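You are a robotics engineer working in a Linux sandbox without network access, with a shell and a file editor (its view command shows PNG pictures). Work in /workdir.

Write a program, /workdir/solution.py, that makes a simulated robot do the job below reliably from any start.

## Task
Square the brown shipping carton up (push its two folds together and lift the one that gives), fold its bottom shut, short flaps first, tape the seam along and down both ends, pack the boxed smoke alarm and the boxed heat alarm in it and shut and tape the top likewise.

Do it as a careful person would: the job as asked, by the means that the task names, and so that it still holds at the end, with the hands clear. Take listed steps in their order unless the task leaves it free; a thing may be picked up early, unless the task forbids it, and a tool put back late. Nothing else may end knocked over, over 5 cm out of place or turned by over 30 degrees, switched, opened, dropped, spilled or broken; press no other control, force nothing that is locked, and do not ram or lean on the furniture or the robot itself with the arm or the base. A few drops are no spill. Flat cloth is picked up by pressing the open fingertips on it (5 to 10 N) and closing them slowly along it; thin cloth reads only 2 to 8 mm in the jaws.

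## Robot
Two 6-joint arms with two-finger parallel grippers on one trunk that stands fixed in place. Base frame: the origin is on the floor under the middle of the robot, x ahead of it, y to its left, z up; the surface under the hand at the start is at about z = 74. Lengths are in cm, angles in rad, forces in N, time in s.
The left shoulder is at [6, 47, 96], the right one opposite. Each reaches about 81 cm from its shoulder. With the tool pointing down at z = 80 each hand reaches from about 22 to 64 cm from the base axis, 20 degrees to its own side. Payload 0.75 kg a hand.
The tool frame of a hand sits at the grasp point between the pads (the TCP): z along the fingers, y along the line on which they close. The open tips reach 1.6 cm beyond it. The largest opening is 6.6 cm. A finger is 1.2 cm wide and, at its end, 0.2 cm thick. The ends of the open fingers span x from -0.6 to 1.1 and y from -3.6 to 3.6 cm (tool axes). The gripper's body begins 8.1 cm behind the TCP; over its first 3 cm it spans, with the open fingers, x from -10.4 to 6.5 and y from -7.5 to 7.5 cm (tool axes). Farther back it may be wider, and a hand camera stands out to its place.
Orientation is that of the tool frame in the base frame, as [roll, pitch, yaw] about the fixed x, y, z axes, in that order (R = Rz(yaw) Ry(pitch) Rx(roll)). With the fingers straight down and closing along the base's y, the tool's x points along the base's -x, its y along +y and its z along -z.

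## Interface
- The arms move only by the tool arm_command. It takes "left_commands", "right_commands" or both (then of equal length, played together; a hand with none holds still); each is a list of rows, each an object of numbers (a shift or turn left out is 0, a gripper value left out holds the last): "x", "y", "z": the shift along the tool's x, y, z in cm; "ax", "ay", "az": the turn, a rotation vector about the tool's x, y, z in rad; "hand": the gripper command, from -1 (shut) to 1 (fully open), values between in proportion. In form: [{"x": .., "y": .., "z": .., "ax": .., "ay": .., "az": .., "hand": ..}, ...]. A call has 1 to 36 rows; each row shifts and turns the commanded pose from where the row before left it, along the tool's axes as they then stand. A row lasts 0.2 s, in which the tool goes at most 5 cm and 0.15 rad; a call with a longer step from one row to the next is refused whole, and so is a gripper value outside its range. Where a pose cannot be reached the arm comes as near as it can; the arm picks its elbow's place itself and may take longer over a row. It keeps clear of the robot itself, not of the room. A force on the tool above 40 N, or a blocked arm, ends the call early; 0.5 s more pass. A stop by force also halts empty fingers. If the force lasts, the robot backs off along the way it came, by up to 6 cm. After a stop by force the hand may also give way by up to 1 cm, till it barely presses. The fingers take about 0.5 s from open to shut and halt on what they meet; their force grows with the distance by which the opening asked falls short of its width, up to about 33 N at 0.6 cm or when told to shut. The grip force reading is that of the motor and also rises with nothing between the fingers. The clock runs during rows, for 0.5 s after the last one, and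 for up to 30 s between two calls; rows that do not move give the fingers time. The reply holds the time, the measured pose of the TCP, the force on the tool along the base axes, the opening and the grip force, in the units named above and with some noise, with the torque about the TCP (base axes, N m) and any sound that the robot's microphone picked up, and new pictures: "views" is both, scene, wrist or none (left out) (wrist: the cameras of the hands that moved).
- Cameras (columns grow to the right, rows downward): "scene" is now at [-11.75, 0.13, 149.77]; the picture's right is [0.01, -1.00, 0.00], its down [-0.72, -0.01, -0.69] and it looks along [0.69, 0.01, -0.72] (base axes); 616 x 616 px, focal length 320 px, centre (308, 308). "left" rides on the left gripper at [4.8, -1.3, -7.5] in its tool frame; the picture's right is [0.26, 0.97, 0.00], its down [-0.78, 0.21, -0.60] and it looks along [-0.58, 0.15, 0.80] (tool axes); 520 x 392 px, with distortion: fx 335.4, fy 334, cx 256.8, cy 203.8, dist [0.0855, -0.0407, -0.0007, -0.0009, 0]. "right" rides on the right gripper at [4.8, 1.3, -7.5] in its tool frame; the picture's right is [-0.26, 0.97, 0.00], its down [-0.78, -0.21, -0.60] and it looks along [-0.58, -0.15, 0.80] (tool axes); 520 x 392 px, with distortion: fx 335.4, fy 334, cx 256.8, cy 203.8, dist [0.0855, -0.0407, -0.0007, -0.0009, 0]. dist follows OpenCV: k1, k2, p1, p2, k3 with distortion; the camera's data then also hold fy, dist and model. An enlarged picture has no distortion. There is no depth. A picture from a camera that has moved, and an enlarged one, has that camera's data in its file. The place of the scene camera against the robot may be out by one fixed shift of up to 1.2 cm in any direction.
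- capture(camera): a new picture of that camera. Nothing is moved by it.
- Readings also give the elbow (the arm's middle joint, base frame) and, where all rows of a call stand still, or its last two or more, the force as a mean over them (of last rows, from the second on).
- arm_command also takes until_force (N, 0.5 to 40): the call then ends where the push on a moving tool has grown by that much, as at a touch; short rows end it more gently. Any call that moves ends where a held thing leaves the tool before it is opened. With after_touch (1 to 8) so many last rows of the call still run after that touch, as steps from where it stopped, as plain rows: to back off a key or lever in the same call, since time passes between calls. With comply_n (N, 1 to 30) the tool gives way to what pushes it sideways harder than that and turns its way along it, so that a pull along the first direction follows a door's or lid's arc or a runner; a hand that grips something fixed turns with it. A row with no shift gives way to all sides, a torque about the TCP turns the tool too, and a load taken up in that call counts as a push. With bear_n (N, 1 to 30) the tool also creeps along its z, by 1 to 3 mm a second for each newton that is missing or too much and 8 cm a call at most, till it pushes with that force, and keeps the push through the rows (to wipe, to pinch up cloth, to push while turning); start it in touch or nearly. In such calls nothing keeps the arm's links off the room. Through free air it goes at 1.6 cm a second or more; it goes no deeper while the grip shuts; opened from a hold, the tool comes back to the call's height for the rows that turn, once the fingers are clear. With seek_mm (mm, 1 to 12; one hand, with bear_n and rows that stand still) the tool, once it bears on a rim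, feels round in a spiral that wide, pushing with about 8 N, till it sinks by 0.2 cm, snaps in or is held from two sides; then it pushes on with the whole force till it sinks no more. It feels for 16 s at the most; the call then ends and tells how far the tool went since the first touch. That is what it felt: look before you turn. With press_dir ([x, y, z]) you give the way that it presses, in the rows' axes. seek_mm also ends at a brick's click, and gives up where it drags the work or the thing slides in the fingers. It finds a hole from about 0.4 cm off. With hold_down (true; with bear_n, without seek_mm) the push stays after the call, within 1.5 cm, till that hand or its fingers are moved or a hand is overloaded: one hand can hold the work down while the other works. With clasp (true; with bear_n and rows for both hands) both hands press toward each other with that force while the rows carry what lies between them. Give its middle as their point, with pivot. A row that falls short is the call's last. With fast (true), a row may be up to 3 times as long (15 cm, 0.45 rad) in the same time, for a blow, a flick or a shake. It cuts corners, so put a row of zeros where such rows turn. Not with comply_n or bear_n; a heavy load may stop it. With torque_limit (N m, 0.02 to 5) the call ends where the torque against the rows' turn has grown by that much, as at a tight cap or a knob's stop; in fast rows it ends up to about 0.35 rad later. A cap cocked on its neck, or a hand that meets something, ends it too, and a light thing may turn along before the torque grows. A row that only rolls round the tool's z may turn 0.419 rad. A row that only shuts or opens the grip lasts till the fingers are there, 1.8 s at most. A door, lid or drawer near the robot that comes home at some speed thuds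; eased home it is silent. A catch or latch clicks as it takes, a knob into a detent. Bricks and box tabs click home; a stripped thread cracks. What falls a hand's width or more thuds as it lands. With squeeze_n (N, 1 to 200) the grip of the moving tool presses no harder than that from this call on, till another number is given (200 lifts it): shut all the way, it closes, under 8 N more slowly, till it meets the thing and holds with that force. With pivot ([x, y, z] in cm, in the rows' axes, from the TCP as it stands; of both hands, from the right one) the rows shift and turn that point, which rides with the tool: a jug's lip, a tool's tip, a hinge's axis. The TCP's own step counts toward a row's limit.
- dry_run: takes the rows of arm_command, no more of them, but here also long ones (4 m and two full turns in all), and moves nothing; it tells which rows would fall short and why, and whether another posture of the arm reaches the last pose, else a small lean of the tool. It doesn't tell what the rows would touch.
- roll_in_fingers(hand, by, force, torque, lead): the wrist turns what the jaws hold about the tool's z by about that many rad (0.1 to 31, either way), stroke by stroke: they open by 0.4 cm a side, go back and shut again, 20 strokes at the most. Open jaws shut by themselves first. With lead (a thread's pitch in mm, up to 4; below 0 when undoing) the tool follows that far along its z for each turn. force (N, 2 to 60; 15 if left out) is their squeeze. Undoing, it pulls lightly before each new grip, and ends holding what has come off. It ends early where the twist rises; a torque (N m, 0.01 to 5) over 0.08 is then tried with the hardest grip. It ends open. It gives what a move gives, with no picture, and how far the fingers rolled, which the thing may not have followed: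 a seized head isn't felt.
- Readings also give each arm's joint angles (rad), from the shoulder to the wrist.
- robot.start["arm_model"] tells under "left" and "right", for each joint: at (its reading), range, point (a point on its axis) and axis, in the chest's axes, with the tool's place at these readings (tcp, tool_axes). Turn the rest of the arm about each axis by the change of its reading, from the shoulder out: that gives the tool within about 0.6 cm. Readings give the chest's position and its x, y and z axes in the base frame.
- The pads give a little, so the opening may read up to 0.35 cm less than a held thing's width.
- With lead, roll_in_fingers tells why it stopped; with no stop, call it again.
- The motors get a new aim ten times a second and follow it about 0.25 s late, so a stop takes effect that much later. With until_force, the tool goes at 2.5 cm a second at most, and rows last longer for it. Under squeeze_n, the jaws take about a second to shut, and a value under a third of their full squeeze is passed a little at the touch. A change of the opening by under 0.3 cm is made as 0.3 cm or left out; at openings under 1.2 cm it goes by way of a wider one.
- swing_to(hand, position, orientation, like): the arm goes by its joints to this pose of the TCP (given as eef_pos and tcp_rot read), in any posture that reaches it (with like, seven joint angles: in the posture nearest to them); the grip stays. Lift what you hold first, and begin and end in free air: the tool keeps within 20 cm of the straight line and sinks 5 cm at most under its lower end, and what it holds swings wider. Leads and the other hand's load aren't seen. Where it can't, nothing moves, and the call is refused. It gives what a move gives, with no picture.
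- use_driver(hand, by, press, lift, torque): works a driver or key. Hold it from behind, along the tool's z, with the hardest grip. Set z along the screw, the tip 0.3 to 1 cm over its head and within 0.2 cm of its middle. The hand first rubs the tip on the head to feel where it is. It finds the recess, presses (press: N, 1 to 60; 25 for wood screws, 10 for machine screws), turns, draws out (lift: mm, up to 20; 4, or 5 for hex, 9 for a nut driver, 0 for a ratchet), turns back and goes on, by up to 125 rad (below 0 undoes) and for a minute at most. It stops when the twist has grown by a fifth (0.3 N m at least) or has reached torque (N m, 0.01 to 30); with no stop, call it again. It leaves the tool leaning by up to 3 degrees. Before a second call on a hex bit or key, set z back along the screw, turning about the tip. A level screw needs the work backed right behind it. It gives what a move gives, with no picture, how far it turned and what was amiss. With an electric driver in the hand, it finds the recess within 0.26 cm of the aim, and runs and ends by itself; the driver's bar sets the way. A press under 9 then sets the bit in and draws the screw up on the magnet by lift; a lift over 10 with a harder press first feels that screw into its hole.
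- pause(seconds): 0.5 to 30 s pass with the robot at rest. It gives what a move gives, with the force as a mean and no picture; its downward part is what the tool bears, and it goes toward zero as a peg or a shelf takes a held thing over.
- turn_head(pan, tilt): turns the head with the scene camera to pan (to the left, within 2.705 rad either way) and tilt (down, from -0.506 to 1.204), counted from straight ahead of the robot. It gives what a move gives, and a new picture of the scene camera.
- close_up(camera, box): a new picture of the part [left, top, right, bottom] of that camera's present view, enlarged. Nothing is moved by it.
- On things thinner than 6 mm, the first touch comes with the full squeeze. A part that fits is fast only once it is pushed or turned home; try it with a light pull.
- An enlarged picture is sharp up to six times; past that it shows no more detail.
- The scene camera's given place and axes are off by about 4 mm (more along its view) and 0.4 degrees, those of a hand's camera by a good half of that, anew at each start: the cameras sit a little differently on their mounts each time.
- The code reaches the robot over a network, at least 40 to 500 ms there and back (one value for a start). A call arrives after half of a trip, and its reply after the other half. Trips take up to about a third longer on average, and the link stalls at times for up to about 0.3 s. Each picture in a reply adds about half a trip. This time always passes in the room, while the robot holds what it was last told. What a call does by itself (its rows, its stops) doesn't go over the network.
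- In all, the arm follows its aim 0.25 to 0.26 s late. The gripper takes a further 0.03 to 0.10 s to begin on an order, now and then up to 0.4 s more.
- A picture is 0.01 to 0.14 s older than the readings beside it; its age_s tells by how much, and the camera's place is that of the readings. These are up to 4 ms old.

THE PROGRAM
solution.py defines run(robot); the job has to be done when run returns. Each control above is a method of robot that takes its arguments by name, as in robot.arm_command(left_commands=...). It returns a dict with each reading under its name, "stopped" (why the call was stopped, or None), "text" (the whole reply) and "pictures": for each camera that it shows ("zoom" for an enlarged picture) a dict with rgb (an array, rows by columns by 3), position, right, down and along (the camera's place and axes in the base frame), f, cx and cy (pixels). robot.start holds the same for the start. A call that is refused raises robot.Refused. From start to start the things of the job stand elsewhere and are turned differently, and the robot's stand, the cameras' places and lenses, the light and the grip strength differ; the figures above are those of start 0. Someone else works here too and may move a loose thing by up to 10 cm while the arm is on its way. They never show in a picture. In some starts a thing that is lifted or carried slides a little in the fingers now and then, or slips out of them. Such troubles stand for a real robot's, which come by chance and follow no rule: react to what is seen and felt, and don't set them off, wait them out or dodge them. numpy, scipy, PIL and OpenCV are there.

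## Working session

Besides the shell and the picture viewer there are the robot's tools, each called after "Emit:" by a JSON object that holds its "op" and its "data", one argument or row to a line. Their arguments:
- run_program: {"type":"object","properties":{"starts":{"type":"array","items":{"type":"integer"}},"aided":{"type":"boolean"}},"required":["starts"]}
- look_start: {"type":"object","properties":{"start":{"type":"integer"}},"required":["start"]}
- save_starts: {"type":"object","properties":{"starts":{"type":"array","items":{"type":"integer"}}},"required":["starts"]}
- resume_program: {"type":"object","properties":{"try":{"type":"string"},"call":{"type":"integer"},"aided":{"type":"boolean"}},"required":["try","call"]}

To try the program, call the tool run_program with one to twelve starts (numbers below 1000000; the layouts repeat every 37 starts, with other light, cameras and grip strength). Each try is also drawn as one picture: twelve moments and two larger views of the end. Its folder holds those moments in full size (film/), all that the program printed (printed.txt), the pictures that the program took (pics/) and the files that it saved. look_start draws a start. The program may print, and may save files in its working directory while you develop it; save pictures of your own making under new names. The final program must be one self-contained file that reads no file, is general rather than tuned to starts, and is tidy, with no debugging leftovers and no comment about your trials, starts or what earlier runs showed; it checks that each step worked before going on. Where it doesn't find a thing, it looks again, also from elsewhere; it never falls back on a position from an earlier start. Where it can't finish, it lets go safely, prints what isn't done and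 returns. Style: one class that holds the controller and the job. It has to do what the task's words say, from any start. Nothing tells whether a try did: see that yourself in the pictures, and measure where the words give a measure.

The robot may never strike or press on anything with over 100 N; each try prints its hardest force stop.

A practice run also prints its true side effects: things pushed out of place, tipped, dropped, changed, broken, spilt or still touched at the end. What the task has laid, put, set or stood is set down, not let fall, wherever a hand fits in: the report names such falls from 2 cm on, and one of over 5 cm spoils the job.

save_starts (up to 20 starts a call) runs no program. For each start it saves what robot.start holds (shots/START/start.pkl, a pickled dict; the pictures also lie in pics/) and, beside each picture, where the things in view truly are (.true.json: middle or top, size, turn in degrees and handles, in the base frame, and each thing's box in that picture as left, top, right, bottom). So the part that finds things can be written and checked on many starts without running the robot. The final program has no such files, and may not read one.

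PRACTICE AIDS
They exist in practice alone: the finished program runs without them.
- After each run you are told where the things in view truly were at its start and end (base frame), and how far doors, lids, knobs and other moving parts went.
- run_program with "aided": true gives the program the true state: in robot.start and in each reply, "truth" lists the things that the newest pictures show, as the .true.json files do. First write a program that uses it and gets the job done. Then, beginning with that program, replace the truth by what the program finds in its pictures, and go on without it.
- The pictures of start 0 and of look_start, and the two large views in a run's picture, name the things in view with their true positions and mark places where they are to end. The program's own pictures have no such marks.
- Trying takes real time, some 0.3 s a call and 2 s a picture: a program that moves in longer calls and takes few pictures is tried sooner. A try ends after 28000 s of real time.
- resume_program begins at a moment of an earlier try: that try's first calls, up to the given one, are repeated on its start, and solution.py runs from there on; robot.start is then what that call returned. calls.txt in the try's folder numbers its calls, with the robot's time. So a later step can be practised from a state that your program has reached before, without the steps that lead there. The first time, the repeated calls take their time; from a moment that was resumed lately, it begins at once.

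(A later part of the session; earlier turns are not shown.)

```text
truly, at the start (base frame, cm): boxed smoke alarm middle [30.5, 14.9, 79.2], turned 122.0 degrees; brown shipping carton inside top [28.4, -13.1, 82.8], turned -92.0 degrees; boxed heat alarm middle [49.0, 9.8, 79.2], turned 39.0 degrees; brown shipping carton left wall middle [34.3, -9.8, 74.9], turned to 2.0 degrees (shut 90.0, open 0.0); brown shipping carton left bottom flap middle [24.0, -9.5, 74.9], turned to 0.0 degrees (shut 90.0, open 0.0); brown shipping carton left top flap middle [44.5, -10.2, 74.9], turned to 0.0 degrees (shut 90.0, open 0.0); brown shipping carton front top flap middle [44.8, -13.7, 74.2], turned to 0.0 degrees (shut 90.0, open 0.0); brown shipping carton back wall middle [33.5, -30.3, 75.2], turned to 178.0 degrees (shut 90.0, open 0.0); brown shipping carton back bottom flap middle [22.9, -29.9, 75.2], turned to 0.0 degrees (shut 90.0, open 0.0); brown shipping carton back top flap middle [44.2, -30.7, 75.2], turned to 0.0 degrees (shut 90.0, open 0.0)
truly, at the end (base frame, cm): brown shipping carton middle [43.4, -8.2, 80.5], turned -43.0 degrees; brown shipping carton back top flap middle [34.6, -17.8, 86.8], turned to 90.0 degrees (shut 90.0, open 0.0); brown shipping carton right top flap middle [43.3, -19.9, 86.4], turned to 90.0 degrees (shut 90.0, open 0.0); brown shipping carton back wall middle [31.7, -21.0, 80.5], turned to 90.3 degrees (shut 90.0, open 0.0); brown shipping carton front top flap middle [40.4, -11.4, 86.8], turned to 90.3 degrees (shut 90.0, open 0.0); brown shipping carton right wall middle [46.5, -22.9, 80.5], turned to 89.7 degrees (shut 90.0, open 0.0); brown shipping carton left top flap middle [31.7, -9.3, 86.4], turned to 90.0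 degrees (shut 90.0, open 0.0); red tape gun middle [44.2, -54.1, 76.9], turned 3.0 degrees
truly, parts that move: brown shipping carton left wall turns from 90 (shut) to 0 (open) degrees: 2 at the start, 2 to 134.7 on the way, 89.7 at the end; brown shipping carton left bottom flap turns from 90 (shut) to 0 (open) degrees: 0 at the start, 0 to 100.4 on the way, 89.8 at the end; brown shipping carton left top flap turns from 90 (shut) to 0 (open) degrees: 0 at the start, 0 to 97.9 on the way, 90 at the end; brown shipping carton front top flap turns from 90 (shut) to 0 (open) degrees: 0 at the start, -8.3 to 90.3 on the way, 90.3 at the end; brown shipping carton back wall turns from 90 (shut) to 0 (open) degrees: 178 at the start, 45.3 to 178 on the way, 90.3 at the end; brown shipping carton back bottom flap turns from 90 (shut) to 0 (open) degrees: 0 at the start, -4.6 to 90.3 on the way, 90 at the end; brown shipping carton back top flap turns from 90 (shut) to 0 (open) degrees: 0 at the start, -6.3 to 90.3 on the way, 90 at the end; brown shipping carton front bottom flap turns from 90 (shut) to 0 (open) degrees: 0 at the start, -2.8 to 90.3 on the way, 90 at the end
114 retry square_up the carton did not open  |  [36.9 -0.7 74.9] [ 38.  -21.2  75.2] wall 2 B 0 - 0 0 T 0 - 0 0
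468 lane 0  
518 end  | (37.5 -14.6 80.5|47) wall - B - - - 90 T 90 90 90 90

start 174: the program ran to its end; ended at 1052 s after 466 calls; force stops 0; side effects: none; picture: runs/172_start174/film.png
truly, at the start (base frame, cm): brown shipping carton middle [43.7, -8.4, 74.2], turned -79.0 degrees; boxed smoke alarm middle [41.7, 24.9, 79.2], turned -30.0 degrees; brown shipping carton inside top [38.1, -9.5, 82.8], turned -79.0 degrees; boxed heat alarm middle [52.4, 12.9, 79.2], turned 33.0 degrees; brown shipping carton left bottom flap middle [33.0, -7.0, 74.9], turned to 0.0 degrees (shut 90.0, open 0.0); brown shipping carton front bottom flap middle [33.3, -10.5, 74.2], turned to 0.0 degrees (shut 90.0, open 0.0); brown shipping carton left wall middle [43.0, -5.0, 74.9], turned to 2.0 degrees (shut 90.0, open 0.0); brown shipping carton back bottom flap middle [36.6, -27.2, 75.2], turned to 0.0 degrees (shut 90.0, open 0.0); brown shipping carton back wall middle [47.0, -25.1, 75.2], turned to 178.0 degrees (shut 90.0, open 0.0); brown shipping carton left top flap middle [53.1, -3.0, 74.9], turned to 0.0 degrees (shut 90.0, open 0.0); brown shipping carton front top flap middle [54.2, -6.4, 74.2], turned to 0.0 degrees (shut 90.0, open 0.0); brown shipping carton back top flap middle [57.4, -23.0, 75.2], turned to 0.0 degrees (shut 90.0, open 0.0)
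truly, at the end (base frame, cm): brown shipping carton middle [43.7, -7.9, 80.5], turned -43.0 degrees; boxed smoke alarm middle [41.7, -17.9, 79.9], turned -42.0 degrees; boxed heat alarm middle [33.3, -10.4, 79.9], turned 137.0 degrees; brown shipping carton back top flap middle [34.9, -17.5, 86.8], turned to 90.2 degrees (shut 90.0, open 0.0); brown shipping carton right top flap middle [43.6, -19.7, 86.4], turned to 90.0 degrees (shut 90.0, open 0.0); brown shipping carton back wall middle [32.0, -20.7, 80.5], turned to 90.3 degrees (shut 90.0, open 0.0); brown shipping carton right wall middle [46.8, -22.6, 80.5], turned to 89.7 degrees (shut 90.0, open 0.0); brown shipping carton front top flap middle [40.8, -11.1, 86.8], turned to 90.3 degrees (shut 90.0, open 0.0); brown shipping carton left top flap middle [32.1, -9.0, 86.4], turned to 90.0 degrees (shut 90.0, open 0.0); red tape gun middle [48.5, -48.4, 76.9], turned 5.0 degrees
truly, parts that move: brown shipping carton left bottom flap turns from 90 (shut) to 0 (open) degrees: 0 at the start, 0 to 102.9 on the way, 89.7 at the end; brown shipping carton front bottom flap turns from 90 (shut) to 0 (open) degrees: 0 at the start, -4.8 to 90.3 on the way, 90 at the end; brown shipping carton left wall turns from 90 (shut) to 0 (open) degrees: 2 at the start, 2 to 135 on the way, 89.7 at the end; brown shipping carton back bottom flap turns from 90 (shut) to 0 (open) degrees: 0 at the start, -4.2 to 90.3 on the way, 90 at the end; brown shipping carton back wall turns from 90 (shut) to 0 (open) degrees: 178 at the start, 45 to 178 on the way, 90.3 at the end; brown shipping carton left top flap turns from 90 (shut) to 0 (open) degrees: 0 at the start, 0 to 97.9 on the way, 90 at the end; brown shipping carton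 front top flap turns from 90 (shut) to 0 (open) degrees: 0 at the start, -8.1 to 90.3 on the way, 90.3 at the end; brown shipping carton back top flap turns from 90 (shut) to 0 (open) degrees: 0 at the start, -8.3 to 90.3 on the way, 90.2 at the end
466 end  | (37.9 -14.3 80.5|47) wall - B - - - 90 T 90 90 90 90

start 175: the program ran to its end; ended at 998 s after 492 calls; force stops 0; side effects: none; picture: runs/172_start175/film.png
truly, at the start (base frame, cm): boxed smoke alarm middle [35.4, 9.4, 79.2], turned 143.0 degrees; brown shipping carton inside top [30.2, -17.9, 82.8], turned -86.0 degrees; boxed heat alarm middle [50.2, 5.0, 79.2], turned -54.0 degrees; brown shipping carton back wall middle [37.1, -34.5, 75.2], turned to 178.0 degrees (shut 90.0, open 0.0); brown shipping carton left wall middle [35.6, -14.0, 74.9], turned to 2.0 degrees (shut 90.0, open 0.0); brown shipping carton front top flap middle [46.5, -16.7, 74.2], turned to 0.0 degrees (shut 90.0, open 0.0); brown shipping carton back top flap middle [47.7, -33.7, 75.2], turned to 0.0 degrees (shut 90.0, open 0.0); brown shipping carton left top flap middle [45.8, -13.3, 74.9], turned to 0.0 degrees (shut 90.0, open 0.0); brown shipping carton front bottom flap middle [25.3, -18.3, 74.2], turned to 0.0 degrees (shut 90.0, open 0.0); brown shipping carton left bottom flap middle [25.4, -14.8, 74.9], turned to 0.0 degrees (shut 90.0, open 0.0); brown shipping carton back bottom flap middle [26.5, -35.2, 75.2], turned to 0.0 degrees (shut 90.0, open 0.0); carton leaflet middle [71.1, -38.1, 87.3], turned -87.0 degrees
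truly, at the end (base frame, cm): brown shipping carton middle [42.9, -7.6, 80.5], turned -43.0 degrees; brown shipping carton back top flap middle [34.0, -17.2, 86.8], turned to 90.2 degrees (shut 90.0, open 0.0); brown shipping carton right top flap middle [42.7, -19.3, 86.4], turned to 90.0 degrees (shut 90.0, open 0.0); brown shipping carton back wall middle [31.1, -20.3, 80.5], turned to 90.3 degrees (shut 90.0, open 0.0); brown shipping carton right wall middle [45.9, -22.3, 80.5], turned to 89.7 degrees (shut 90.0, open 0.0); brown shipping carton front top flap middle [39.9, -10.7, 86.8], turned to 90.3 degrees (shut 90.0, open 0.0); brown shipping carton left top flap middle [31.2, -8.6, 86.4], turned to 90.0 degrees (shut 90.0, open 0.0); red tape gun middle [43.2, -63.8, 76.9], turned 4.0 degrees
truly, parts that move: brown shipping carton back wall turns from 90 (shut) to 0 (open) degrees: 178 at the start, 45 to 178 on the way, 90.3 at the end; brown shipping carton left wall turns from 90 (shut) to 0 (open) degrees: 2 at the start, 2 to 135 on the way, 89.7 at the end; brown shipping carton front top flap turns from 90 (shut) to 0 (open) degrees: 0 at the start, -9 to 90.3 on the way, 90.3 at the end; brown shipping carton back top flap turns from 90 (shut) to 0 (open) degrees: 0 at the start, -9.2 to 90.3 on the way, 90.2 at the end; brown shipping carton left top flap turns from 90 (shut) to 0 (open) degrees: 0 at the start, 0 to 97.9 on the way, 90 at the end; brown shipping carton front bottom flap turns from 90 (shut) to 0 (open) degrees: 0 at the start, -4.1 to 90.3 on the way, 90 at the end; brown shipping carton left bottom flap turns from 90 (shut) to 0 (open) degrees: 0 at the start, 0 to 100.4 on the way, 89.7 at the end; brown shipping carton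 back bottom flap turns from 90 (shut) to 0 (open) degrees: 0 at the start, -5 to 90.3 on the way, 90 at the end
492 end  | (37.0 -13.9 80.5|47) wall - B - - - 90 T 90 90 90 90

start 176: the program ran to its end; ended at 1011 s after 470 calls; force stops 0; side effects: none; picture: runs/172_start176/film.png
truly, at the start (base frame, cm): brown shipping carton middle [38.1, -9.1, 74.2], turned -94.0 degrees; boxed smoke alarm middle [32.9, 25.1, 79.2], turned -140.0 degrees; brown shipping carton inside top [32.4, -8.7, 82.8], turned -94.0 degrees; boxed heat alarm middle [43.8, 10.5, 79.2], turned -11.0 degrees; brown shipping carton left wall middle [38.3, -5.6, 74.9], turned to 2.0 degrees (shut 90.0, open 0.0); brown shipping carton left bottom flap middle [28.1, -4.9, 74.9], turned to 0.0 degrees (shut 90.0, open 0.0); brown shipping carton front bottom flap middle [27.5, -8.4, 74.2], turned to 0.0 degrees (shut 90.0, open 0.0); brown shipping carton left top flap middle [48.6, -6.3, 74.9], turned to 0.0 degrees (shut 90.0, open 0.0); brown shipping carton back wall middle [37.0, -26.1, 75.2], turned to 178.0 degrees (shut 90.0, open 0.0); brown shipping carton front top flap middle [48.7, -9.8, 74.2], turned to 0.0 degrees (shut 90.0, open 0.0); brown shipping carton back bottom flap middle [26.4, -25.3, 75.2], turned to 0.0 degrees (shut 90.0, open 0.0); brown shipping carton back top flap middle [47.6, -26.8, 75.2], turned to 0.0 degrees (shut 90.0, open 0.0); carton leaflet middle [70.3, -2.2, 87.3], turned -74.0 degrees
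truly, at the end (base frame, cm): brown shipping carton middle [43.3, -8.2, 80.5], turned -42.0 degrees; boxed smoke alarm middle [41.6, -18.5, 79.9], turned 136.0 degrees; boxed heat alarm middle [33.3, -10.6, 79.9], turned 136.0 degrees; brown shipping carton back top flap middle [34.5, -17.8, 86.8], turned to 90.2 degrees (shut 90.0, open 0.0); brown shipping carton right top flap middle [43.3, -19.9, 86.4], turned to 90.0 degrees (shut 90.0, open 0.0); brown shipping carton back wall middle [31.6, -21.0, 80.5], turned to 90.1 degrees (shut 90.0, open 0.0); red tape gun middle [43.2, -48.8, 76.9], turned 4.0 degrees; brown shipping carton right wall middle [46.5, -22.8, 80.5], turned to 89.9 degrees (shut 90.0, open 0.0); brown shipping carton front top flap middle [40.4, -11.4, 86.8], turned to 90.3 degrees (shut 90.0, open 0.0); brown shipping carton left top flap middle [31.7, -9.3, 86.4], turned to 90.0 degrees (shut 90.0, open 0.0)
truly, parts that move: brown shipping carton left wall turns from 90 (shut) to 0 (open) degrees: 2 at the start, 2 to 134.9 on the way, 89.9 at the end; brown shipping carton left bottom flap turns from 90 (shut) to 0 (open) degrees: 0 at the start, 0 to 104.6 on the way, 89.7 at the end; brown shipping carton front bottom flap turns from 90 (shut) to 0 (open) degrees: 0 at the start, -4.5 to 90.3 on the way, 90 at the end; brown shipping carton left top flap turns from 90 (shut) to 0 (open) degrees: 0 at the start, 0 to 97.9 on the way, 90 at the end; brown shipping carton back wall turns from 90 (shut) to 0 (open) degrees: 178 at the start, 45.1 to 178 on the way, 90.1 at the end; brown shipping carton front top flap turns from 90 (shut) to 0 (open) degrees: 0 at the start, -8.9 to 90.3 on the way, 90.3 at the end; brown shipping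 carton back bottom flap turns from 90 (shut) to 0 (open) degrees: 0 at the start, -5 to 90.3 on the way, 90 at the end; brown shipping carton back top flap turns from 90 (shut) to 0 (open) degrees: 0 at the start, -7.2 to 90.3 on the way, 90.2 at the end
470 end  | (37.5 -14.6 80.5|48) wall - B - - - 90 T 90 90 90 90

start 177: the program ran to its end; ended at 942 s after 464 calls; force stops 0; side effects: none; picture: runs/172_start177/film.png
truly, at the start (base frame, cm): brown shipping carton middle [48.2, -25.0, 74.2], turned -99.0 degrees; boxed smoke alarm middle [38.9, -0.7, 79.2], turned -50.0 degrees; brown shipping carton inside top [42.6, -24.1, 82.8], turned -99.0 degrees; boxed heat alarm middle [51.5, -4.9, 79.2], turned 87.0 degrees; brown shipping carton back bottom flap middle [34.9, -40.0, 75.2], turned to 0.0 degrees (shut 90.0, open 0.0); brown shipping carton back wall middle [45.4, -41.8, 75.2], turned to 178.0 degrees (shut 90.0, open 0.0); brown shipping carton front bottom flap middle [37.7, -23.3, 74.2], turned to 0.0 degrees (shut 90.0, open 0.0); brown shipping carton back top flap middle [55.9, -43.5, 75.2], turned to 0.0 degrees (shut 90.0, open 0.0); brown shipping carton left bottom flap middle [38.7, -19.9, 74.9], turned to 0.0 degrees (shut 90.0, open 0.0); brown shipping carton left wall middle [48.8, -21.5, 74.9], turned to 2.0 degrees (shut 90.0, open 0.0); red tape gun middle [47.4, -63.8, 76.9], turned 5.0 degrees; brown shipping carton front top flap middle [58.7, -26.8, 74.2], turned to 0.0 degrees (shut 90.0, open 0.0); brown shipping carton left top flap middle [58.9, -23.2, 74.9], turned to 0.0 degrees (shut 90.0, open 0.0)
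truly, at the end (base frame, cm): brown shipping carton middle [42.7, -7.9, 80.5], turned -42.0 degrees; boxed smoke alarm middle [40.9, -17.7, 79.9], turned -41.0 degrees; boxed heat alarm middle [32.3, -10.1, 79.9], turned 139.0 degrees; brown shipping carton back top flap middle [34.0, -17.7, 86.8], turned to 90.1 degrees (shut 90.0, open 0.0); brown shipping carton right top flap middle [42.7, -19.7, 86.4], turned to 90.0 degrees (shut 90.0, open 0.0); brown shipping carton back wall middle [31.1, -20.9, 80.5], turned to 90.2 degrees (shut 90.0, open 0.0); brown shipping carton right wall middle [46.0, -22.6, 80.5], turned to 89.8 degrees (shut 90.0, open 0.0); brown shipping carton front top flap middle [39.8, -11.2, 86.8], turned to 90.3 degrees (shut 90.0, open 0.0); brown shipping carton left top flap middle [31.0, -9.2, 86.4], turned to 90.0 degrees (shut 90.0, open 0.0)
truly, parts that move: brown shipping carton back bottom flap turns from 90 (shut) to 0 (open) degrees: 0 at the start, -4.7 to 90.3 on the way, 90 at the end; brown shipping carton back wall turns from 90 (shut) to 0 (open) degrees: 178 at the start, 45 to 178 on the way, 90.2 at the end; brown shipping carton front bottom flap turns from 90 (shut) to 0 (open) degrees: 0 at the start, -2.6 to 90.3 on the way, 90 at the end; brown shipping carton back top flap turns from 90 (shut) to 0 (open) degrees: 0 at the start, -8 to 90.3 on the way, 90.1 at the end; brown shipping carton left bottom flap turns from 90 (shut) to 0 (open) degrees: 0 at the start, 0 to 100.4 on the way, 89.7 at the end; brown shipping carton left wall turns from 90 (shut) to 0 (open) degrees: 2 at the start, 2 to 135 on the way, 89.8 at the end; brown shipping carton front top flap turns from 90 (shut) to 0 (open) degrees: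 0 at the start, -8.5 to 90.3 on the way, 90.3 at the end; brown shipping carton left top flap turns from 90 (shut) to 0 (open) degrees: 0 at the start, 0 to 97.9 on the way, 90 at the end
464 end  | (36.9 -14.4 80.5|48) wall - B - - - 90 T 90 90 90 90

start 178: the program ran to its end; ended at 958 s after 553 calls; force stops 0; side effects: none; picture: runs/172_start178/film.png
truly, at the start (base frame, cm): brown shipping carton middle [37.5, -16.9, 74.2], turned -100.0 degrees; boxed smoke alarm middle [32.8, 5.4, 79.2], turned 35.0 degrees; brown shipping carton inside top [31.9, -15.9, 82.8], turned -100.0 degrees; boxed heat alarm middle [43.5, 8.8, 79.2], turned 91.0 degrees; brown shipping carton left wall middle [38.1, -13.5, 74.9], turned to 2.0 degrees (shut 90.0, open 0.0); brown shipping carton back wall middle [34.6, -33.7, 75.2], turned to 178.0 degrees (shut 90.0, open 0.0); brown shipping carton left bottom flap middle [28.0, -11.7, 74.9], turned to 0.0 degrees (shut 90.0, open 0.0); brown shipping carton front bottom flap middle [27.0, -15.1, 74.2], turned to 0.0 degrees (shut 90.0, open 0.0); brown shipping carton left top flap middle [48.2, -15.2, 74.9], turned to 0.0 degrees (shut 90.0, open 0.0); brown shipping carton front top flap middle [48.0, -18.8, 74.2], turned to 0.0 degrees (shut 90.0, open 0.0); brown shipping carton back bottom flap middle [24.1, -31.8, 75.2], turned to 0.0 degrees (shut 90.0, open 0.0); brown shipping carton back top flap middle [45.0, -35.5, 75.2], turned to 0.0 degrees (shut 90.0, open 0.0); carton leaflet middle [67.8, -17.9, 87.3], turned -94.0 degrees
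truly, at the end (base frame, cm): brown shipping carton middle [43.6, -8.0, 80.5], turned -43.0 degrees; boxed smoke alarm middle [41.8, -18.0, 79.9], turned -48.0 degrees; boxed heat alarm middle [33.8, -10.2, 79.9], turned -48.0 degrees; brown shipping carton back top flap middle [34.8, -17.6, 86.8], turned to 90.0 degrees (shut 90.0, open 0.0); brown shipping carton right top flap middle [43.5, -19.8, 86.4], turned to 89.7 degrees (shut 90.0, open 0.0); brown shipping carton back wall middle [31.8, -20.8, 80.5], turned to 90.2 degrees (shut 90.0, open 0.0); brown shipping carton right wall middle [46.6, -22.7, 80.5], turned to 89.8 degrees (shut 90.0, open 0.0); brown shipping carton front top flap middle [40.7, -11.2, 86.8], turned to 89.8 degrees (shut 90.0, open 0.0); brown shipping carton left top flap middle [31.9, -9.1, 86.4], turned to 89.7 degrees (shut 90.0, open 0.0); red tape gun middle [43.4, -58.8, 76.9], turned 3.0 degrees
truly, parts that move: brown shipping carton left wall turns from 90 (shut) to 0 (open) degrees: 2 at the start, 2 to 135 on the way, 89.8 at the end; brown shipping carton back wall turns from 90 (shut) to 0 (open) degrees: 178 at the start, 45 to 178 on the way, 90.2 at the end; brown shipping carton left bottom flap turns from 90 (shut) to 0 (open) degrees: 0 at the start, 0 to 100.6 on the way, 89.7 at the end; brown shipping carton front bottom flap turns from 90 (shut) to 0 (open) degrees: 0 at the start, -4.4 to 90.3 on the way, 90 at the end; brown shipping carton left top flap turns from 90 (shut) to 0 (open) degrees: 0 at the start, 0 to 97.8 on the way, 89.7 at the end; brown shipping carton front top flap turns from 90 (shut) to 0 (open) degrees: 0 at the start, -10.1 to 90.3 on the way, 89.8 at the end; brown shipping carton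 back bottom flap turns from 90 (shut) to 0 (open) degrees: 0 at the start, -5.8 to 90.3 on the way, 90 at the end; brown shipping carton back top flap turns from 90 (shut) to 0 (open) degrees: 0 at the start, -9.2 to 90.3 on the way, 90 at the end
458 retry tape a thing slipped out of the fingers  | (37.8 -14.4 80.5|47) [28.8 -6.1 80.5] [ 31.9 -20.8  80.5] wall 90 B - - - - T 90 90 87 89
486 fallen tape gun 1 (40.8 -56.9 74.0|21) 0.63 0.93  
553 end  | (37.7 -14.4 80.5|47) wall - B - - - - T 90 90 90 90

start 179: the program ran to its end; ended at 820 s after 474 calls; force stops 0; side effects: none; picture: runs/172_start179/film.png
truly, at the start (base frame, cm): brown shipping carton middle [39.0, -5.5, 74.2], turned -90.0 degrees; boxed smoke alarm middle [32.1, 23.0, 79.2], turned -50.0 degrees; brown shipping carton inside top [33.3, -5.5, 82.8], turned -90.0 degrees; boxed heat alarm middle [49.2, 20.3, 79.2], turned 155.0 degrees; brown shipping carton back wall middle [39.0, -22.5, 75.2], turned to 178.0 degrees (shut 90.0, open 0.0); brown shipping carton back bottom flap middle [28.4, -22.5, 75.2], turned to 0.0 degrees (shut 90.0, open 0.0); brown shipping carton front bottom flap middle [28.4, -5.5, 74.2], turned to 0.0 degrees (shut 90.0, open 0.0); brown shipping carton left wall middle [39.0, -2.0, 74.9], turned to 2.0 degrees (shut 90.0, open 0.0); brown shipping carton left bottom flap middle [28.8, -2.0, 74.9], turned to 0.0 degrees (shut 90.0, open 0.0); brown shipping carton back top flap middle [49.6, -22.5, 75.2], turned to 0.0 degrees (shut 90.0, open 0.0); brown shipping carton front top flap middle [49.6, -5.5, 74.2], turned to 0.0 degrees (shut 90.0, open 0.0); brown shipping carton left top flap middle [49.2, -2.0, 74.9], turned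 to 0.0 degrees (shut 90.0, open 0.0)
truly, at the end (base frame, cm): brown shipping carton middle [43.9, -7.3, 80.5], turned -41.0 degrees; boxed smoke alarm middle [42.0, -17.1, 79.9], turned -36.0 degrees; boxed heat alarm middle [33.6, -9.3, 79.9], turned 142.0 degrees; brown shipping carton back top flap middle [35.3, -17.1, 86.8], turned to 90.1 degrees (shut 90.0, open 0.0); brown shipping carton right top flap middle [44.1, -19.0, 86.4], turned to 90.0 degrees (shut 90.0, open 0.0); brown shipping carton back wall middle [32.4, -20.3, 80.5], turned to 90.2 degrees (shut 90.0, open 0.0); red tape gun middle [43.4, -48.2, 76.9], turned 8.0 degrees; brown shipping carton right wall middle [47.3, -21.8, 80.5], turned to 89.8 degrees (shut 90.0, open 0.0); brown shipping carton front top flap middle [41.0, -10.5, 86.8], turned to 90.3 degrees (shut 90.0, open 0.0); brown shipping carton left top flap middle [32.3, -8.6, 86.4], turned to 90.0 degrees (shut 90.0, open 0.0)
truly, parts that move: brown shipping carton back wall turns from 90 (shut) to 0 (open) degrees: 178 at the start, 46.1 to 178 on the way, 90.2 at the end; brown shipping carton back bottom flap turns from 90 (shut) to 0 (open) degrees: 0 at the start, -2.4 to 90.3 on the way, 90 at the end; brown shipping carton front bottom flap turns from 90 (shut) to 0 (open) degrees: 0 at the start, -3.7 to 90.3 on the way, 90 at the end; brown shipping carton left wall turns from 90 (shut) to 0 (open) degrees: 2 at the start, 2 to 133.9 on the way, 89.8 at the end; brown shipping carton left bottom flap turns from 90 (shut) to 0 (open) degrees: 0 at the start, 0 to 100.8 on the way, 89.7 at the end; brown shipping carton back top flap turns from 90 (shut) to 0 (open) degrees: 0 at the start, -7.4 to 90.3 on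 the way, 90.1 at the end; brown shipping carton front top flap turns from 90 (shut) to 0 (open) degrees: 0 at the start, -6.3 to 90.3 on the way, 90.3 at the end; brown shipping carton left top flap turns from 90 (shut) to 0 (open) degrees: 0 at the start, 0 to 97.7 on the way, 90 at the end
474 end  | (38.1 -13.8 80.5|49) wall - B - - - 90 T 90 90 90 90

start 180: the program ran to its end; ended at 1018 s after 500 calls; force stops 0; side effects: none; picture: runs/172_start180/film.png
truly, at the start (base frame, cm): brown shipping carton middle [38.7, -14.5, 74.2], turned -93.0 degrees; boxed smoke alarm middle [32.1, 10.6, 79.2], turned -107.0 degrees; brown shipping carton inside top [33.0, -14.2, 82.8], turned -93.0 degrees; boxed heat alarm middle [51.2, 16.9, 79.2], turned 48.0 degrees; brown shipping carton left bottom flap middle [28.6, -10.5, 74.9], turned to 0.0 degrees (shut 90.0, open 0.0); brown shipping carton left wall middle [38.8, -11.0, 74.9], turned to 2.0 degrees (shut 90.0, open 0.0); brown shipping carton front bottom flap middle [28.0, -13.9, 74.2], turned to 0.0 degrees (shut 90.0, open 0.0); brown shipping carton back bottom flap middle [27.2, -30.9, 75.2], turned to 0.0 degrees (shut 90.0, open 0.0); brown shipping carton back wall middle [37.8, -31.4, 75.2], turned to 178.0 degrees (shut 90.0, open 0.0); brown shipping carton left top flap middle [49.1, -11.5, 74.9], turned to 0.0 degrees (shut 90.0, open 0.0); brown shipping carton front top flap middle [49.3, -15.0, 74.2], turned to 0.0 degrees (shut 90.0, open 0.0); brown shipping carton back top flap middle [48.4, -32.0, 75.2], turned to 0.0 degrees (shut 90.0, open 0.0)
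truly, at the end (base frame, cm): brown shipping carton middle [43.9, -7.8, 80.5], turned -41.0 degrees; boxed smoke alarm middle [41.8, -17.5, 79.9], turned 136.0 degrees; boxed heat alarm middle [33.7, -9.9, 79.9], turned 136.0 degrees; brown shipping carton back top flap middle [35.3, -17.6, 86.8], turned to 90.2 degrees (shut 90.0, open 0.0); brown shipping carton right top flap middle [44.1, -19.5, 86.4], turned to 90.0 degrees (shut 90.0, open 0.0); brown shipping carton back wall middle [32.4, -20.8, 80.5], turned to 90.2 degrees (shut 90.0, open 0.0); brown shipping carton front top flap middle [41.0, -11.0, 86.8], turned to 90.3 degrees (shut 90.0, open 0.0); brown shipping carton right wall middle [47.3, -22.4, 80.5], turned to 89.8 degrees (shut 90.0, open 0.0); brown shipping carton left top flap middle [32.3, -9.1, 86.4], turned to 90.0 degrees (shut 90.0, open 0.0); red tape gun middle [43.3, -53.6, 76.9], turned 3.0 degrees
truly, parts that move: brown shipping carton left bottom flap turns from 90 (shut) to 0 (open) degrees: 0 at the start, 0 to 103.9 on the way, 89.7 at the end; brown shipping carton left wall turns from 90 (shut) to 0 (open) degrees: 2 at the start, 2 to 135 on the way, 89.8 at the end; brown shipping carton front bottom flap turns from 90 (shut) to 0 (open) degrees: 0 at the start, -2.4 to 90.3 on the way, 90 at the end; brown shipping carton back bottom flap turns from 90 (shut) to 0 (open) degrees: 0 at the start, -6 to 90.3 on the way, 90 at the end; brown shipping carton back wall turns from 90 (shut) to 0 (open) degrees: 178 at the start, 45 to 178 on the way, 90.2 at the end; brown shipping carton left top flap turns from 90 (shut) to 0 (open) degrees: 0 at the start, 0 to 97.9 on the way, 90 at the end; brown shipping carton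 front top flap turns from 90 (shut) to 0 (open) degrees: 0 at the start, -10.4 to 90.3 on the way, 90.3 at the end; brown shipping carton back top flap turns from 90 (shut) to 0 (open) degrees: 0 at the start, -5.8 to 90.3 on the way, 90.2 at the end
500 end  | (38.1 -14.3 80.5|49) wall - B - - - 90 T 90 90 90 90

start 181: the program ran to its end; ended at 907 s after 508 calls; force stops 0; side effects: none; picture: runs/172_start181/film.png
truly, at the start (base frame, cm): boxed smoke alarm middle [56.2, 16.9, 79.2], turned 121.0 degrees; brown shipping carton inside top [33.3, -10.5, 82.8], turned -90.0 degrees; boxed heat alarm middle [31.6, 8.6, 79.2], turned -70.0 degrees; brown shipping carton left bottom flap middle [28.8, -7.0, 74.9], turned to 0.0 degrees (shut 90.0, open 0.0); brown shipping carton front bottom flap middle [28.4, -10.5, 74.2], turned to 0.0 degrees (shut 90.0, open 0.0); brown shipping carton back bottom flap middle [28.4, -27.5, 75.2], turned to 0.0 degrees (shut 90.0, open 0.0); brown shipping carton left wall middle [39.0, -7.0, 74.9], turned to 2.0 degrees (shut 90.0, open 0.0); brown shipping carton back wall middle [39.0, -27.5, 75.2], turned to 178.0 degrees (shut 90.0, open 0.0); brown shipping carton left top flap middle [49.2, -7.0, 74.9], turned to 0.0 degrees (shut 90.0, open 0.0); brown shipping carton front top flap middle [49.6, -10.5, 74.2], turned to 0.0 degrees (shut 90.0, open 0.0); brown shipping carton back top flap middle [49.6, -27.5, 75.2], turned to 0.0 degrees (shut 90.0, open 0.0)
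truly, at the end (base frame, cm): brown shipping carton middle [42.7, -8.0, 80.5], turned -41.0 degrees; brown shipping carton back top flap middle [34.2, -17.9, 86.8], turned to 90.2 degrees (shut 90.0, open 0.0); brown shipping carton right top flap middle [43.0, -19.7, 86.4], turned to 90.0 degrees (shut 90.0, open 0.0); brown shipping carton back wall middle [31.3, -21.1, 80.5], turned to 90.1 degrees (shut 90.0, open 0.0); brown shipping carton right wall middle [46.2, -22.5, 80.5], turned to 89.9 degrees (shut 90.0, open 0.0); brown shipping carton front top flap middle [39.8, -11.2, 86.8], turned to 90.3 degrees (shut 90.0, open 0.0); brown shipping carton left top flap middle [31.0, -9.4, 86.4], turned to 90.0 degrees (shut 90.0, open 0.0); red tape gun middle [43.6, -54.3, 76.9], turned 2.0 degrees
truly, parts that move: brown shipping carton left bottom flap turns from 90 (shut) to 0 (open) degrees: 0 at the start, 0 to 100.1 on the way, 89.7 at the end; brown shipping carton front bottom flap turns from 90 (shut) to 0 (open) degrees: 0 at the start, -4.4 to 90.3 on the way, 90 at the end; brown shipping carton back bottom flap turns from 90 (shut) to 0 (open) degrees: 0 at the start, -5.8 to 90.3 on the way, 90 at the end; brown shipping carton left wall turns from 90 (shut) to 0 (open) degrees: 2 at the start, 2 to 135 on the way, 89.9 at the end; brown shipping carton back wall turns from 90 (shut) to 0 (open) degrees: 178 at the start, 45 to 178 on the way, 90.1 at the end; brown shipping carton left top flap turns from 90 (shut) to 0 (open) degrees: 0 at the start, 0 to 97.7 on the way, 90 at the end; brown shipping carton front top flap turns from 90 (shut) to 0 (open) degrees: 0 at the start, -10.4 to 90.3 on the way, 90.3 at the end; brown shipping carton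 back top flap turns from 90 (shut) to 0 (open) degrees: 0 at the start, -8.6 to 90.3 on the way, 90.2 at the end
44 retry park_boxes the left hand ran into something  |  wall - B 0 -0 0 0 T - - - 0
59 fallen heat alarm 0 (41.3 10.5 74.0|106) -0.15 0.81  
508 end  | (37.0 -14.6 80.5|49) wall - B - - - 90 T 90 90 90 90
```

```bash
cd /workdir; awk '$1>=28 && $1<=215' runs/172_start172/log.txt | cut -c1-170; echo; awk '$1>=26 && $1<=75' runs/172_start181/log.txt | cut -c1-170
```

```text
29 tip left [25.9   6.01 93.89] [-0.22  0.43] 0.96  
29 tip right [ 26.01 -22.03  93.99] [-0.   -0.22] 0.93  
31 tip left [34.02  4.03 95.68] [0.07 0.26] 0.94  
31 tip right [ 34.07 -20.18  95.93] [ 0.13 -0.2 ] 0.97  
33 tip left [36.13 -2.06 92.06] [-0.09  1.67] 0.97  
33 tip right [ 36.19 -14.1   92.13] [ 0.27 -0.68] 0.96  
35 tip left [38.19 -0.02 93.99] [0.05 1.83] 0.97  
35 tip right [ 38.2  -16.05  94.11] [ 0.42 -0.78] 0.96  
37 tip left [25.97 -2.02 98.06] [-0.37  2.56] 0.97  
37 tip right [ 26.13 -14.1   98.2 ] [ 0.18 -1.01] 0.98  
39 tip left [ 26.23  17.95 102.07] [-0.22  2.44] 0.67  
39 tip right [ 26.08 -34.09 102.04] [ 0.55 -1.  ] 0.90  
41 tip left [38.02 19.97 91.91] [-0.47  1.99] 0.67  
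41 tip right [ 38.1  -36.07  91.96] [ 0.35 -1.06] 0.86  
43 tip left [36.18 21.95 94.1 ] [-0.25  1.11] 0.88  
43 tip right [ 36.16 -38.13  94.09] [ 0.37 -0.62] 0.95  
45 tip left [ 26.14  21.91 102.12] [-0.37  0.12] 0.68  
45 tip right [ 26.17 -38.12 102.1 ] [ 0.12 -0.25] 0.96  
46 calibrated 32 [ 0.03  1.12  0.1   0.11  0.12 -0.35] [-2.19  0.29  0.37  5.22 -0.96  0.  ] [-0.82 -0.04  0.01  2.29  0.89 -0.  ] 0.06  
48 seen tape gun (46.6 -58.4 74.0|5) 0.93  ERR -0.84 0.35 -0.1
50 seen smoke alarm (37.4 9.2 74.0|163) 0.72  ERR -0.23 0.17 0.2
52 seen heat alarm (60.4 4.0 74.0|-24) 0.62  ERR -0.43 0.06 0.2
54 q arrival 0.25 [ 0.07 -0.1  -0.23]  
57 q wrist [-0.3  -0.05  0.  ] 3.32 0.85  
58 q arrival 0.13 [ 0.07 -0.07  0.09]  
59 q arrival 0.17 [ 0.14 -0.09  0.04]  
63 q arrival 0.31 [-0.26  0.02  0.16]  
72 seen smoke alarm (-5.8 -3.9 83.3|87) 0.85  ERR -0.27 0.47 -0.4
74 seen heat alarm (60.4 3.9 74.0|156) 0.63  ERR -0.40 0.05 0.0
76 q arrival 0.69 [-0.11 -0.52 -0.44]  
80 q wrist [1.2  0.76 0.  ] 5.53 0.76  
81 q arrival 0.04 [ 0.02 -0.01 -0.03]  
82 q arrival 2.89 [ 0.62 -0.51  2.78]  
83 retry park_boxes the left hand ran into something  |  [38.5 -8.7 74.9] [ 38.3 -29.2  75.2] wall 2 B 0 -0 0 0 T 0 - 0 0
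91 fallen heat alarm 0 (70.2 3.8 74.0|92) -0.23 0.63  
95 seen smoke alarm (-5.8 -3.9 83.3|86) 0.85  ERR -0.26 0.48 -0.5
97 seen heat alarm (61.2 3.5 74.0|-25) 0.63  ERR -0.47 0.08 -0.2
99 q arrival 0.70 [-0.06 -0.5  -0.49]  
102 q wrist [-1.23 -0.79  0.  ] 5.68 0.76  
103 q arrival 0.25 [-0.18 -0.14  0.09]  
107 q arrival 2.87 [ 0.49 -0.59  2.76]  
108 retry park_boxes the left hand ran into something  |  [38.5 -8.7 74.9] [ 38.3 -29.2  75.2] wall 2 B 0 -0 0 0 T 0 - 0 0
116 fallen heat alarm 0 (72.8 3.7 74.0|95) -0.21 0.64  
120 seen smoke alarm (-5.8 -3.9 83.3|87) 0.85  ERR -0.27 0.47 -0.5
122 seen heat alarm (62.0 3.0 74.0|-26) 0.64  ERR -0.49 0.10 0.2
124 q arrival 0.63 [-0.03 -0.33 -0.54]  
128 q wrist [-1.14 -0.79  0.  ] 4.75 0.76  
129 q arrival 0.10 [-0.05 -0.09 -0.01]  
130 q arrival 2.90 [ 0.59 -0.48  2.8 ]  
131 retry park_boxes the left hand ran into something  |  [38.5 -8.7 74.9] [ 38.3 -29.2  75.2] wall 2 B 0 -0 0 0 T 0 - 0 0
139 fallen heat alarm 0 (73.6 3.3 74.0|95) -0.19 0.66  
143 seen smoke alarm (-5.8 -3.9 83.3|87) 0.85  ERR -0.27 0.48 -0.5
145 seen heat alarm (62.7 2.6 74.0|153) 0.66  ERR -0.49 0.06 0.8
146 retry park_boxes a box is out of reach  |  wall - B - -0 - 0 T - - - 0
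150 fallen heat alarm 0 (73.5 3.3 74.0|95) -0.19 0.65  
154 seen smoke alarm (-5.8 -3.9 83.3|87) 0.85  ERR -0.27 0.47 -0.4
156 seen heat alarm (62.7 2.5 74.0|-28) 0.65  ERR -0.50 0.04 0.5
157 retry park_boxes a box is out of reach  |  wall - B - -0 - 0 T - - - 0
161 fallen heat alarm 0 (73.6 3.3 74.0|95) -0.19 0.66  
165 seen smoke alarm (-5.8 -3.9 83.3|87) 0.85  ERR -0.28 0.47 -0.3
167 seen heat alarm (62.7 2.5 74.0|153) 0.65  ERR -0.48 0.03 0.7
168 retry park_boxes a box is out of reach  |  wall - B - -0 - 0 T - - - 0
172 fallen heat alarm 0 (73.6 3.3 74.0|95) -0.19 0.65  
176 seen smoke alarm (-5.8 -3.9 83.3|87) 0.85  ERR -0.27 0.47 -0.4
178 seen heat alarm (62.7 2.5 74.0|153) 0.65  ERR -0.49 0.04 0.7
179 retry park_boxes a box is out of reach  |  wall - B - -0 - 0 T - - - 0
183 fallen heat alarm 0 (73.5 3.2 74.0|95) -0.19 0.65  
187 seen smoke alarm (-5.8 -3.9 83.3|87) 0.85  ERR -0.28 0.47 -0.5
189 seen heat alarm (62.7 2.6 74.0|153) 0.65  ERR -0.55 0.06 0.8
192 q arrival 1.70 [-0.15 -0.19 -1.68]  
196 q wrist [-0.38  0.03  0.  ] 0.40 0.64  
197 q arrival 0.08 [ 0.06 -0.05 -0.02]  
198 q arrival 0.19 [-0.06  0.01 -0.19]  
203 q arrival 0.71 [ 0.1   0.7  -0.07]  
211 seen smoke alarm (-5.8 -3.9 83.3|87) 0.86  ERR -0.27 0.46 -0.4
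213 seen heat alarm (7.1 -3.0 83.3|89) 0.78  ERR -0.26 0.42 -0.3
215 seen carton (38.1 -20.6 74.0|0) 0.96 -2.39  ERR -0.25 0.12 1.0 |  wall - B - - - 0 T - - - 0

27 seen tape gun (42.1 -53.2 74.0|5) 0.91  ERR -0.34 0.64 -0.0
29 seen smoke alarm (56.0 16.7 74.0|119) 0.70  ERR -0.20 -0.17 -1.8
31 seen heat alarm (31.6 8.7 74.0|109) 0.82  ERR -0.00 0.10 -0.6
33 q arrival 0.23 [ 0.01 -0.1  -0.21]  
36 q wrist [ 0.34 -0.48  0.  ] 3.17 0.85  
37 q arrival 0.25 [ 0.12 -0.14  0.17]  
39 q arrival 0.05 [-0.03 -0.01 -0.04]  
43 q arrival 1.79 [-0.11  0.02  1.78]  
44 retry park_boxes the left hand ran into something  |  wall - B 0 -0 0 0 T - - - 0
51 q arrival 1.99 [ 0.49 -0.29  1.9 ]  
59 fallen heat alarm 0 (41.3 10.5 74.0|106) -0.15 0.81  
63 seen smoke alarm (56.0 16.7 74.0|120) 0.70  ERR -0.19 -0.23 -1.0
65 seen heat alarm (32.3 8.3 74.0|110) 0.81  ERR -0.02 0.07 -1.2
67 q arrival 0.35 [-0.1  -0.28 -0.18]  
69 q wrist [ 0.35 -0.48  0.  ] 3.24 0.84  
70 q arrival 0.31 [ 0.27  0.15 -0.06]  
72 q arrival 0.03 [-0.    0.    0.03]  
```

```bash
cd /workdir && ls runs/172_start172/pics | sed -n 1,60p | tr '\n' ' '; ls runs/172_start172/ | head -60 | tr '\n' ' '; sed -n 72,90p runs/172_start172/calls.txt | cut -c1-200; cat vs.py
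```

```text
000_left.json 000_left.png 000_right.json 000_right.png 000_scene.json 000_scene.png 005_scene.json 005_scene.png 008_zoom.json 008_zoom.png 010_zoom.json 010_zoom.png 013_zoom.json 013_zoom.png 015_zoom.json 015_zoom.png 017_zoom.json 017_zoom.png 020_zoom.json 020_zoom.png 023_zoom.json 023_zoom.png 025_zoom.json 025_zoom.png 028_zoom.json 028_zoom.png 030_zoom.json 030_zoom.png 035_zoom.json 035_zoom.png 037_zoom.json 037_zoom.png 040_zoom.json 040_zoom.png 042_zoom.json 042_zoom.png 045_zoom.json 045_zoom.png 047_zoom.json 047_zoom.png 050_zoom.json 050_zoom.png 052_zoom.json 052_zoom.png 055_zoom.json 055_zoom.png 057_zoom.json 057_zoom.png 060_scene.json 060_scene.png 061_zoom.json 061_zoom.png 062_scene.json 062_scene.png 063_zoom.json 063_zoom.png 064_scene.json 064_scene.png 065_zoom.json 065_zoom.png calls.txt cp_000_0_getting_ready.b64 cp_048_1_setting_the_boxes_aside.b64 cp_213_2_squaring_the_carton_up.b64 cp_270_3_standing_the_carton_bottom_up.b64 cp_284_4_folding_the_bottom_shut.b64 cp_319_5_taping_the_bottom.b64 cp_402_6_turning_the_carton_over.b64 cp_424_7_packing_the_alarms.b64 cp_497_8_folding_the_top_shut.b64 cp_527_9_taping_the_top.b64 cp_612_100_end.b64 film film.png g006_tip.json g006_tip.png g008_tip.json g008_tip.png g010_tip.json g010_tip.png g012_tip.json g012_tip.png g014_tip.json g014_tip.png g016_tip.json g016_tip.png g018_tip.json g018_tip.png g020_tip.json g020_tip.png g022_tip.json g022_tip.png g024_tip.json g024_tip.png g027_tip.json g027_tip.png g029_tip.json g029_tip.png g031_tip.json g031_tip.png g033_tip.json g033_tip.png g035_tip.json g035_tip.png g037_tip.json g037_tip.png g039_tip.json g039_tip.png g041_tip.json g041_tip.png g043_tip.json g043_tip.png g045_tip.json g045_tip.png g048_tape_gun.json g048_tape_gun.png g050_smoke_alarm.json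 g050_smoke_alarm.png g052_heat_alarm.json g052_heat_alarm.png 72 121.7 s close_up
73 122.0 s capture
74 122.5 s close_up
75 127.1 s arm_command
76 128.0 s arm_command
77 128.9 s arm_command
78 129.8 s arm_command
79 130.7 s arm_command
80 130.9 s close_up
81 132.3 s arm_command
82 134.1 s arm_command
83 134.3 s close_up
84 136.2 s arm_command
85 137.2 s arm_command
86 140.6 s arm_command
87 144.3 s arm_command
88 144.5 s capture
89 145.0 s close_up
90 145.4 s capture
import sys,glob,cv2,numpy as np
# vs.py cols size pattern... -> m.png
cols,size=int(sys.argv[1]),int(sys.argv[2]); ims=[]
for p in sys.argv[3:]:
    for f in sorted(glob.glob('runs/'+p+'*.png')):
        im=cv2.resize(cv2.imread(f),(size,size),interpolation=cv2.INTER_AREA); im=(255*(im/255.)**0.7).astype(np.uint8)
        cv2.putText(im,f.split('/')[-1][:-4],(3,14),0,0.45,(0,255,255),1); ims.append(im)
while len(ims)%cols: ims.append(ims[0]*0)
cv2.imwrite('m.png',np.vstack([np.hstack(ims[i:i+cols]) for i in range(0,len(ims),cols)]))
```

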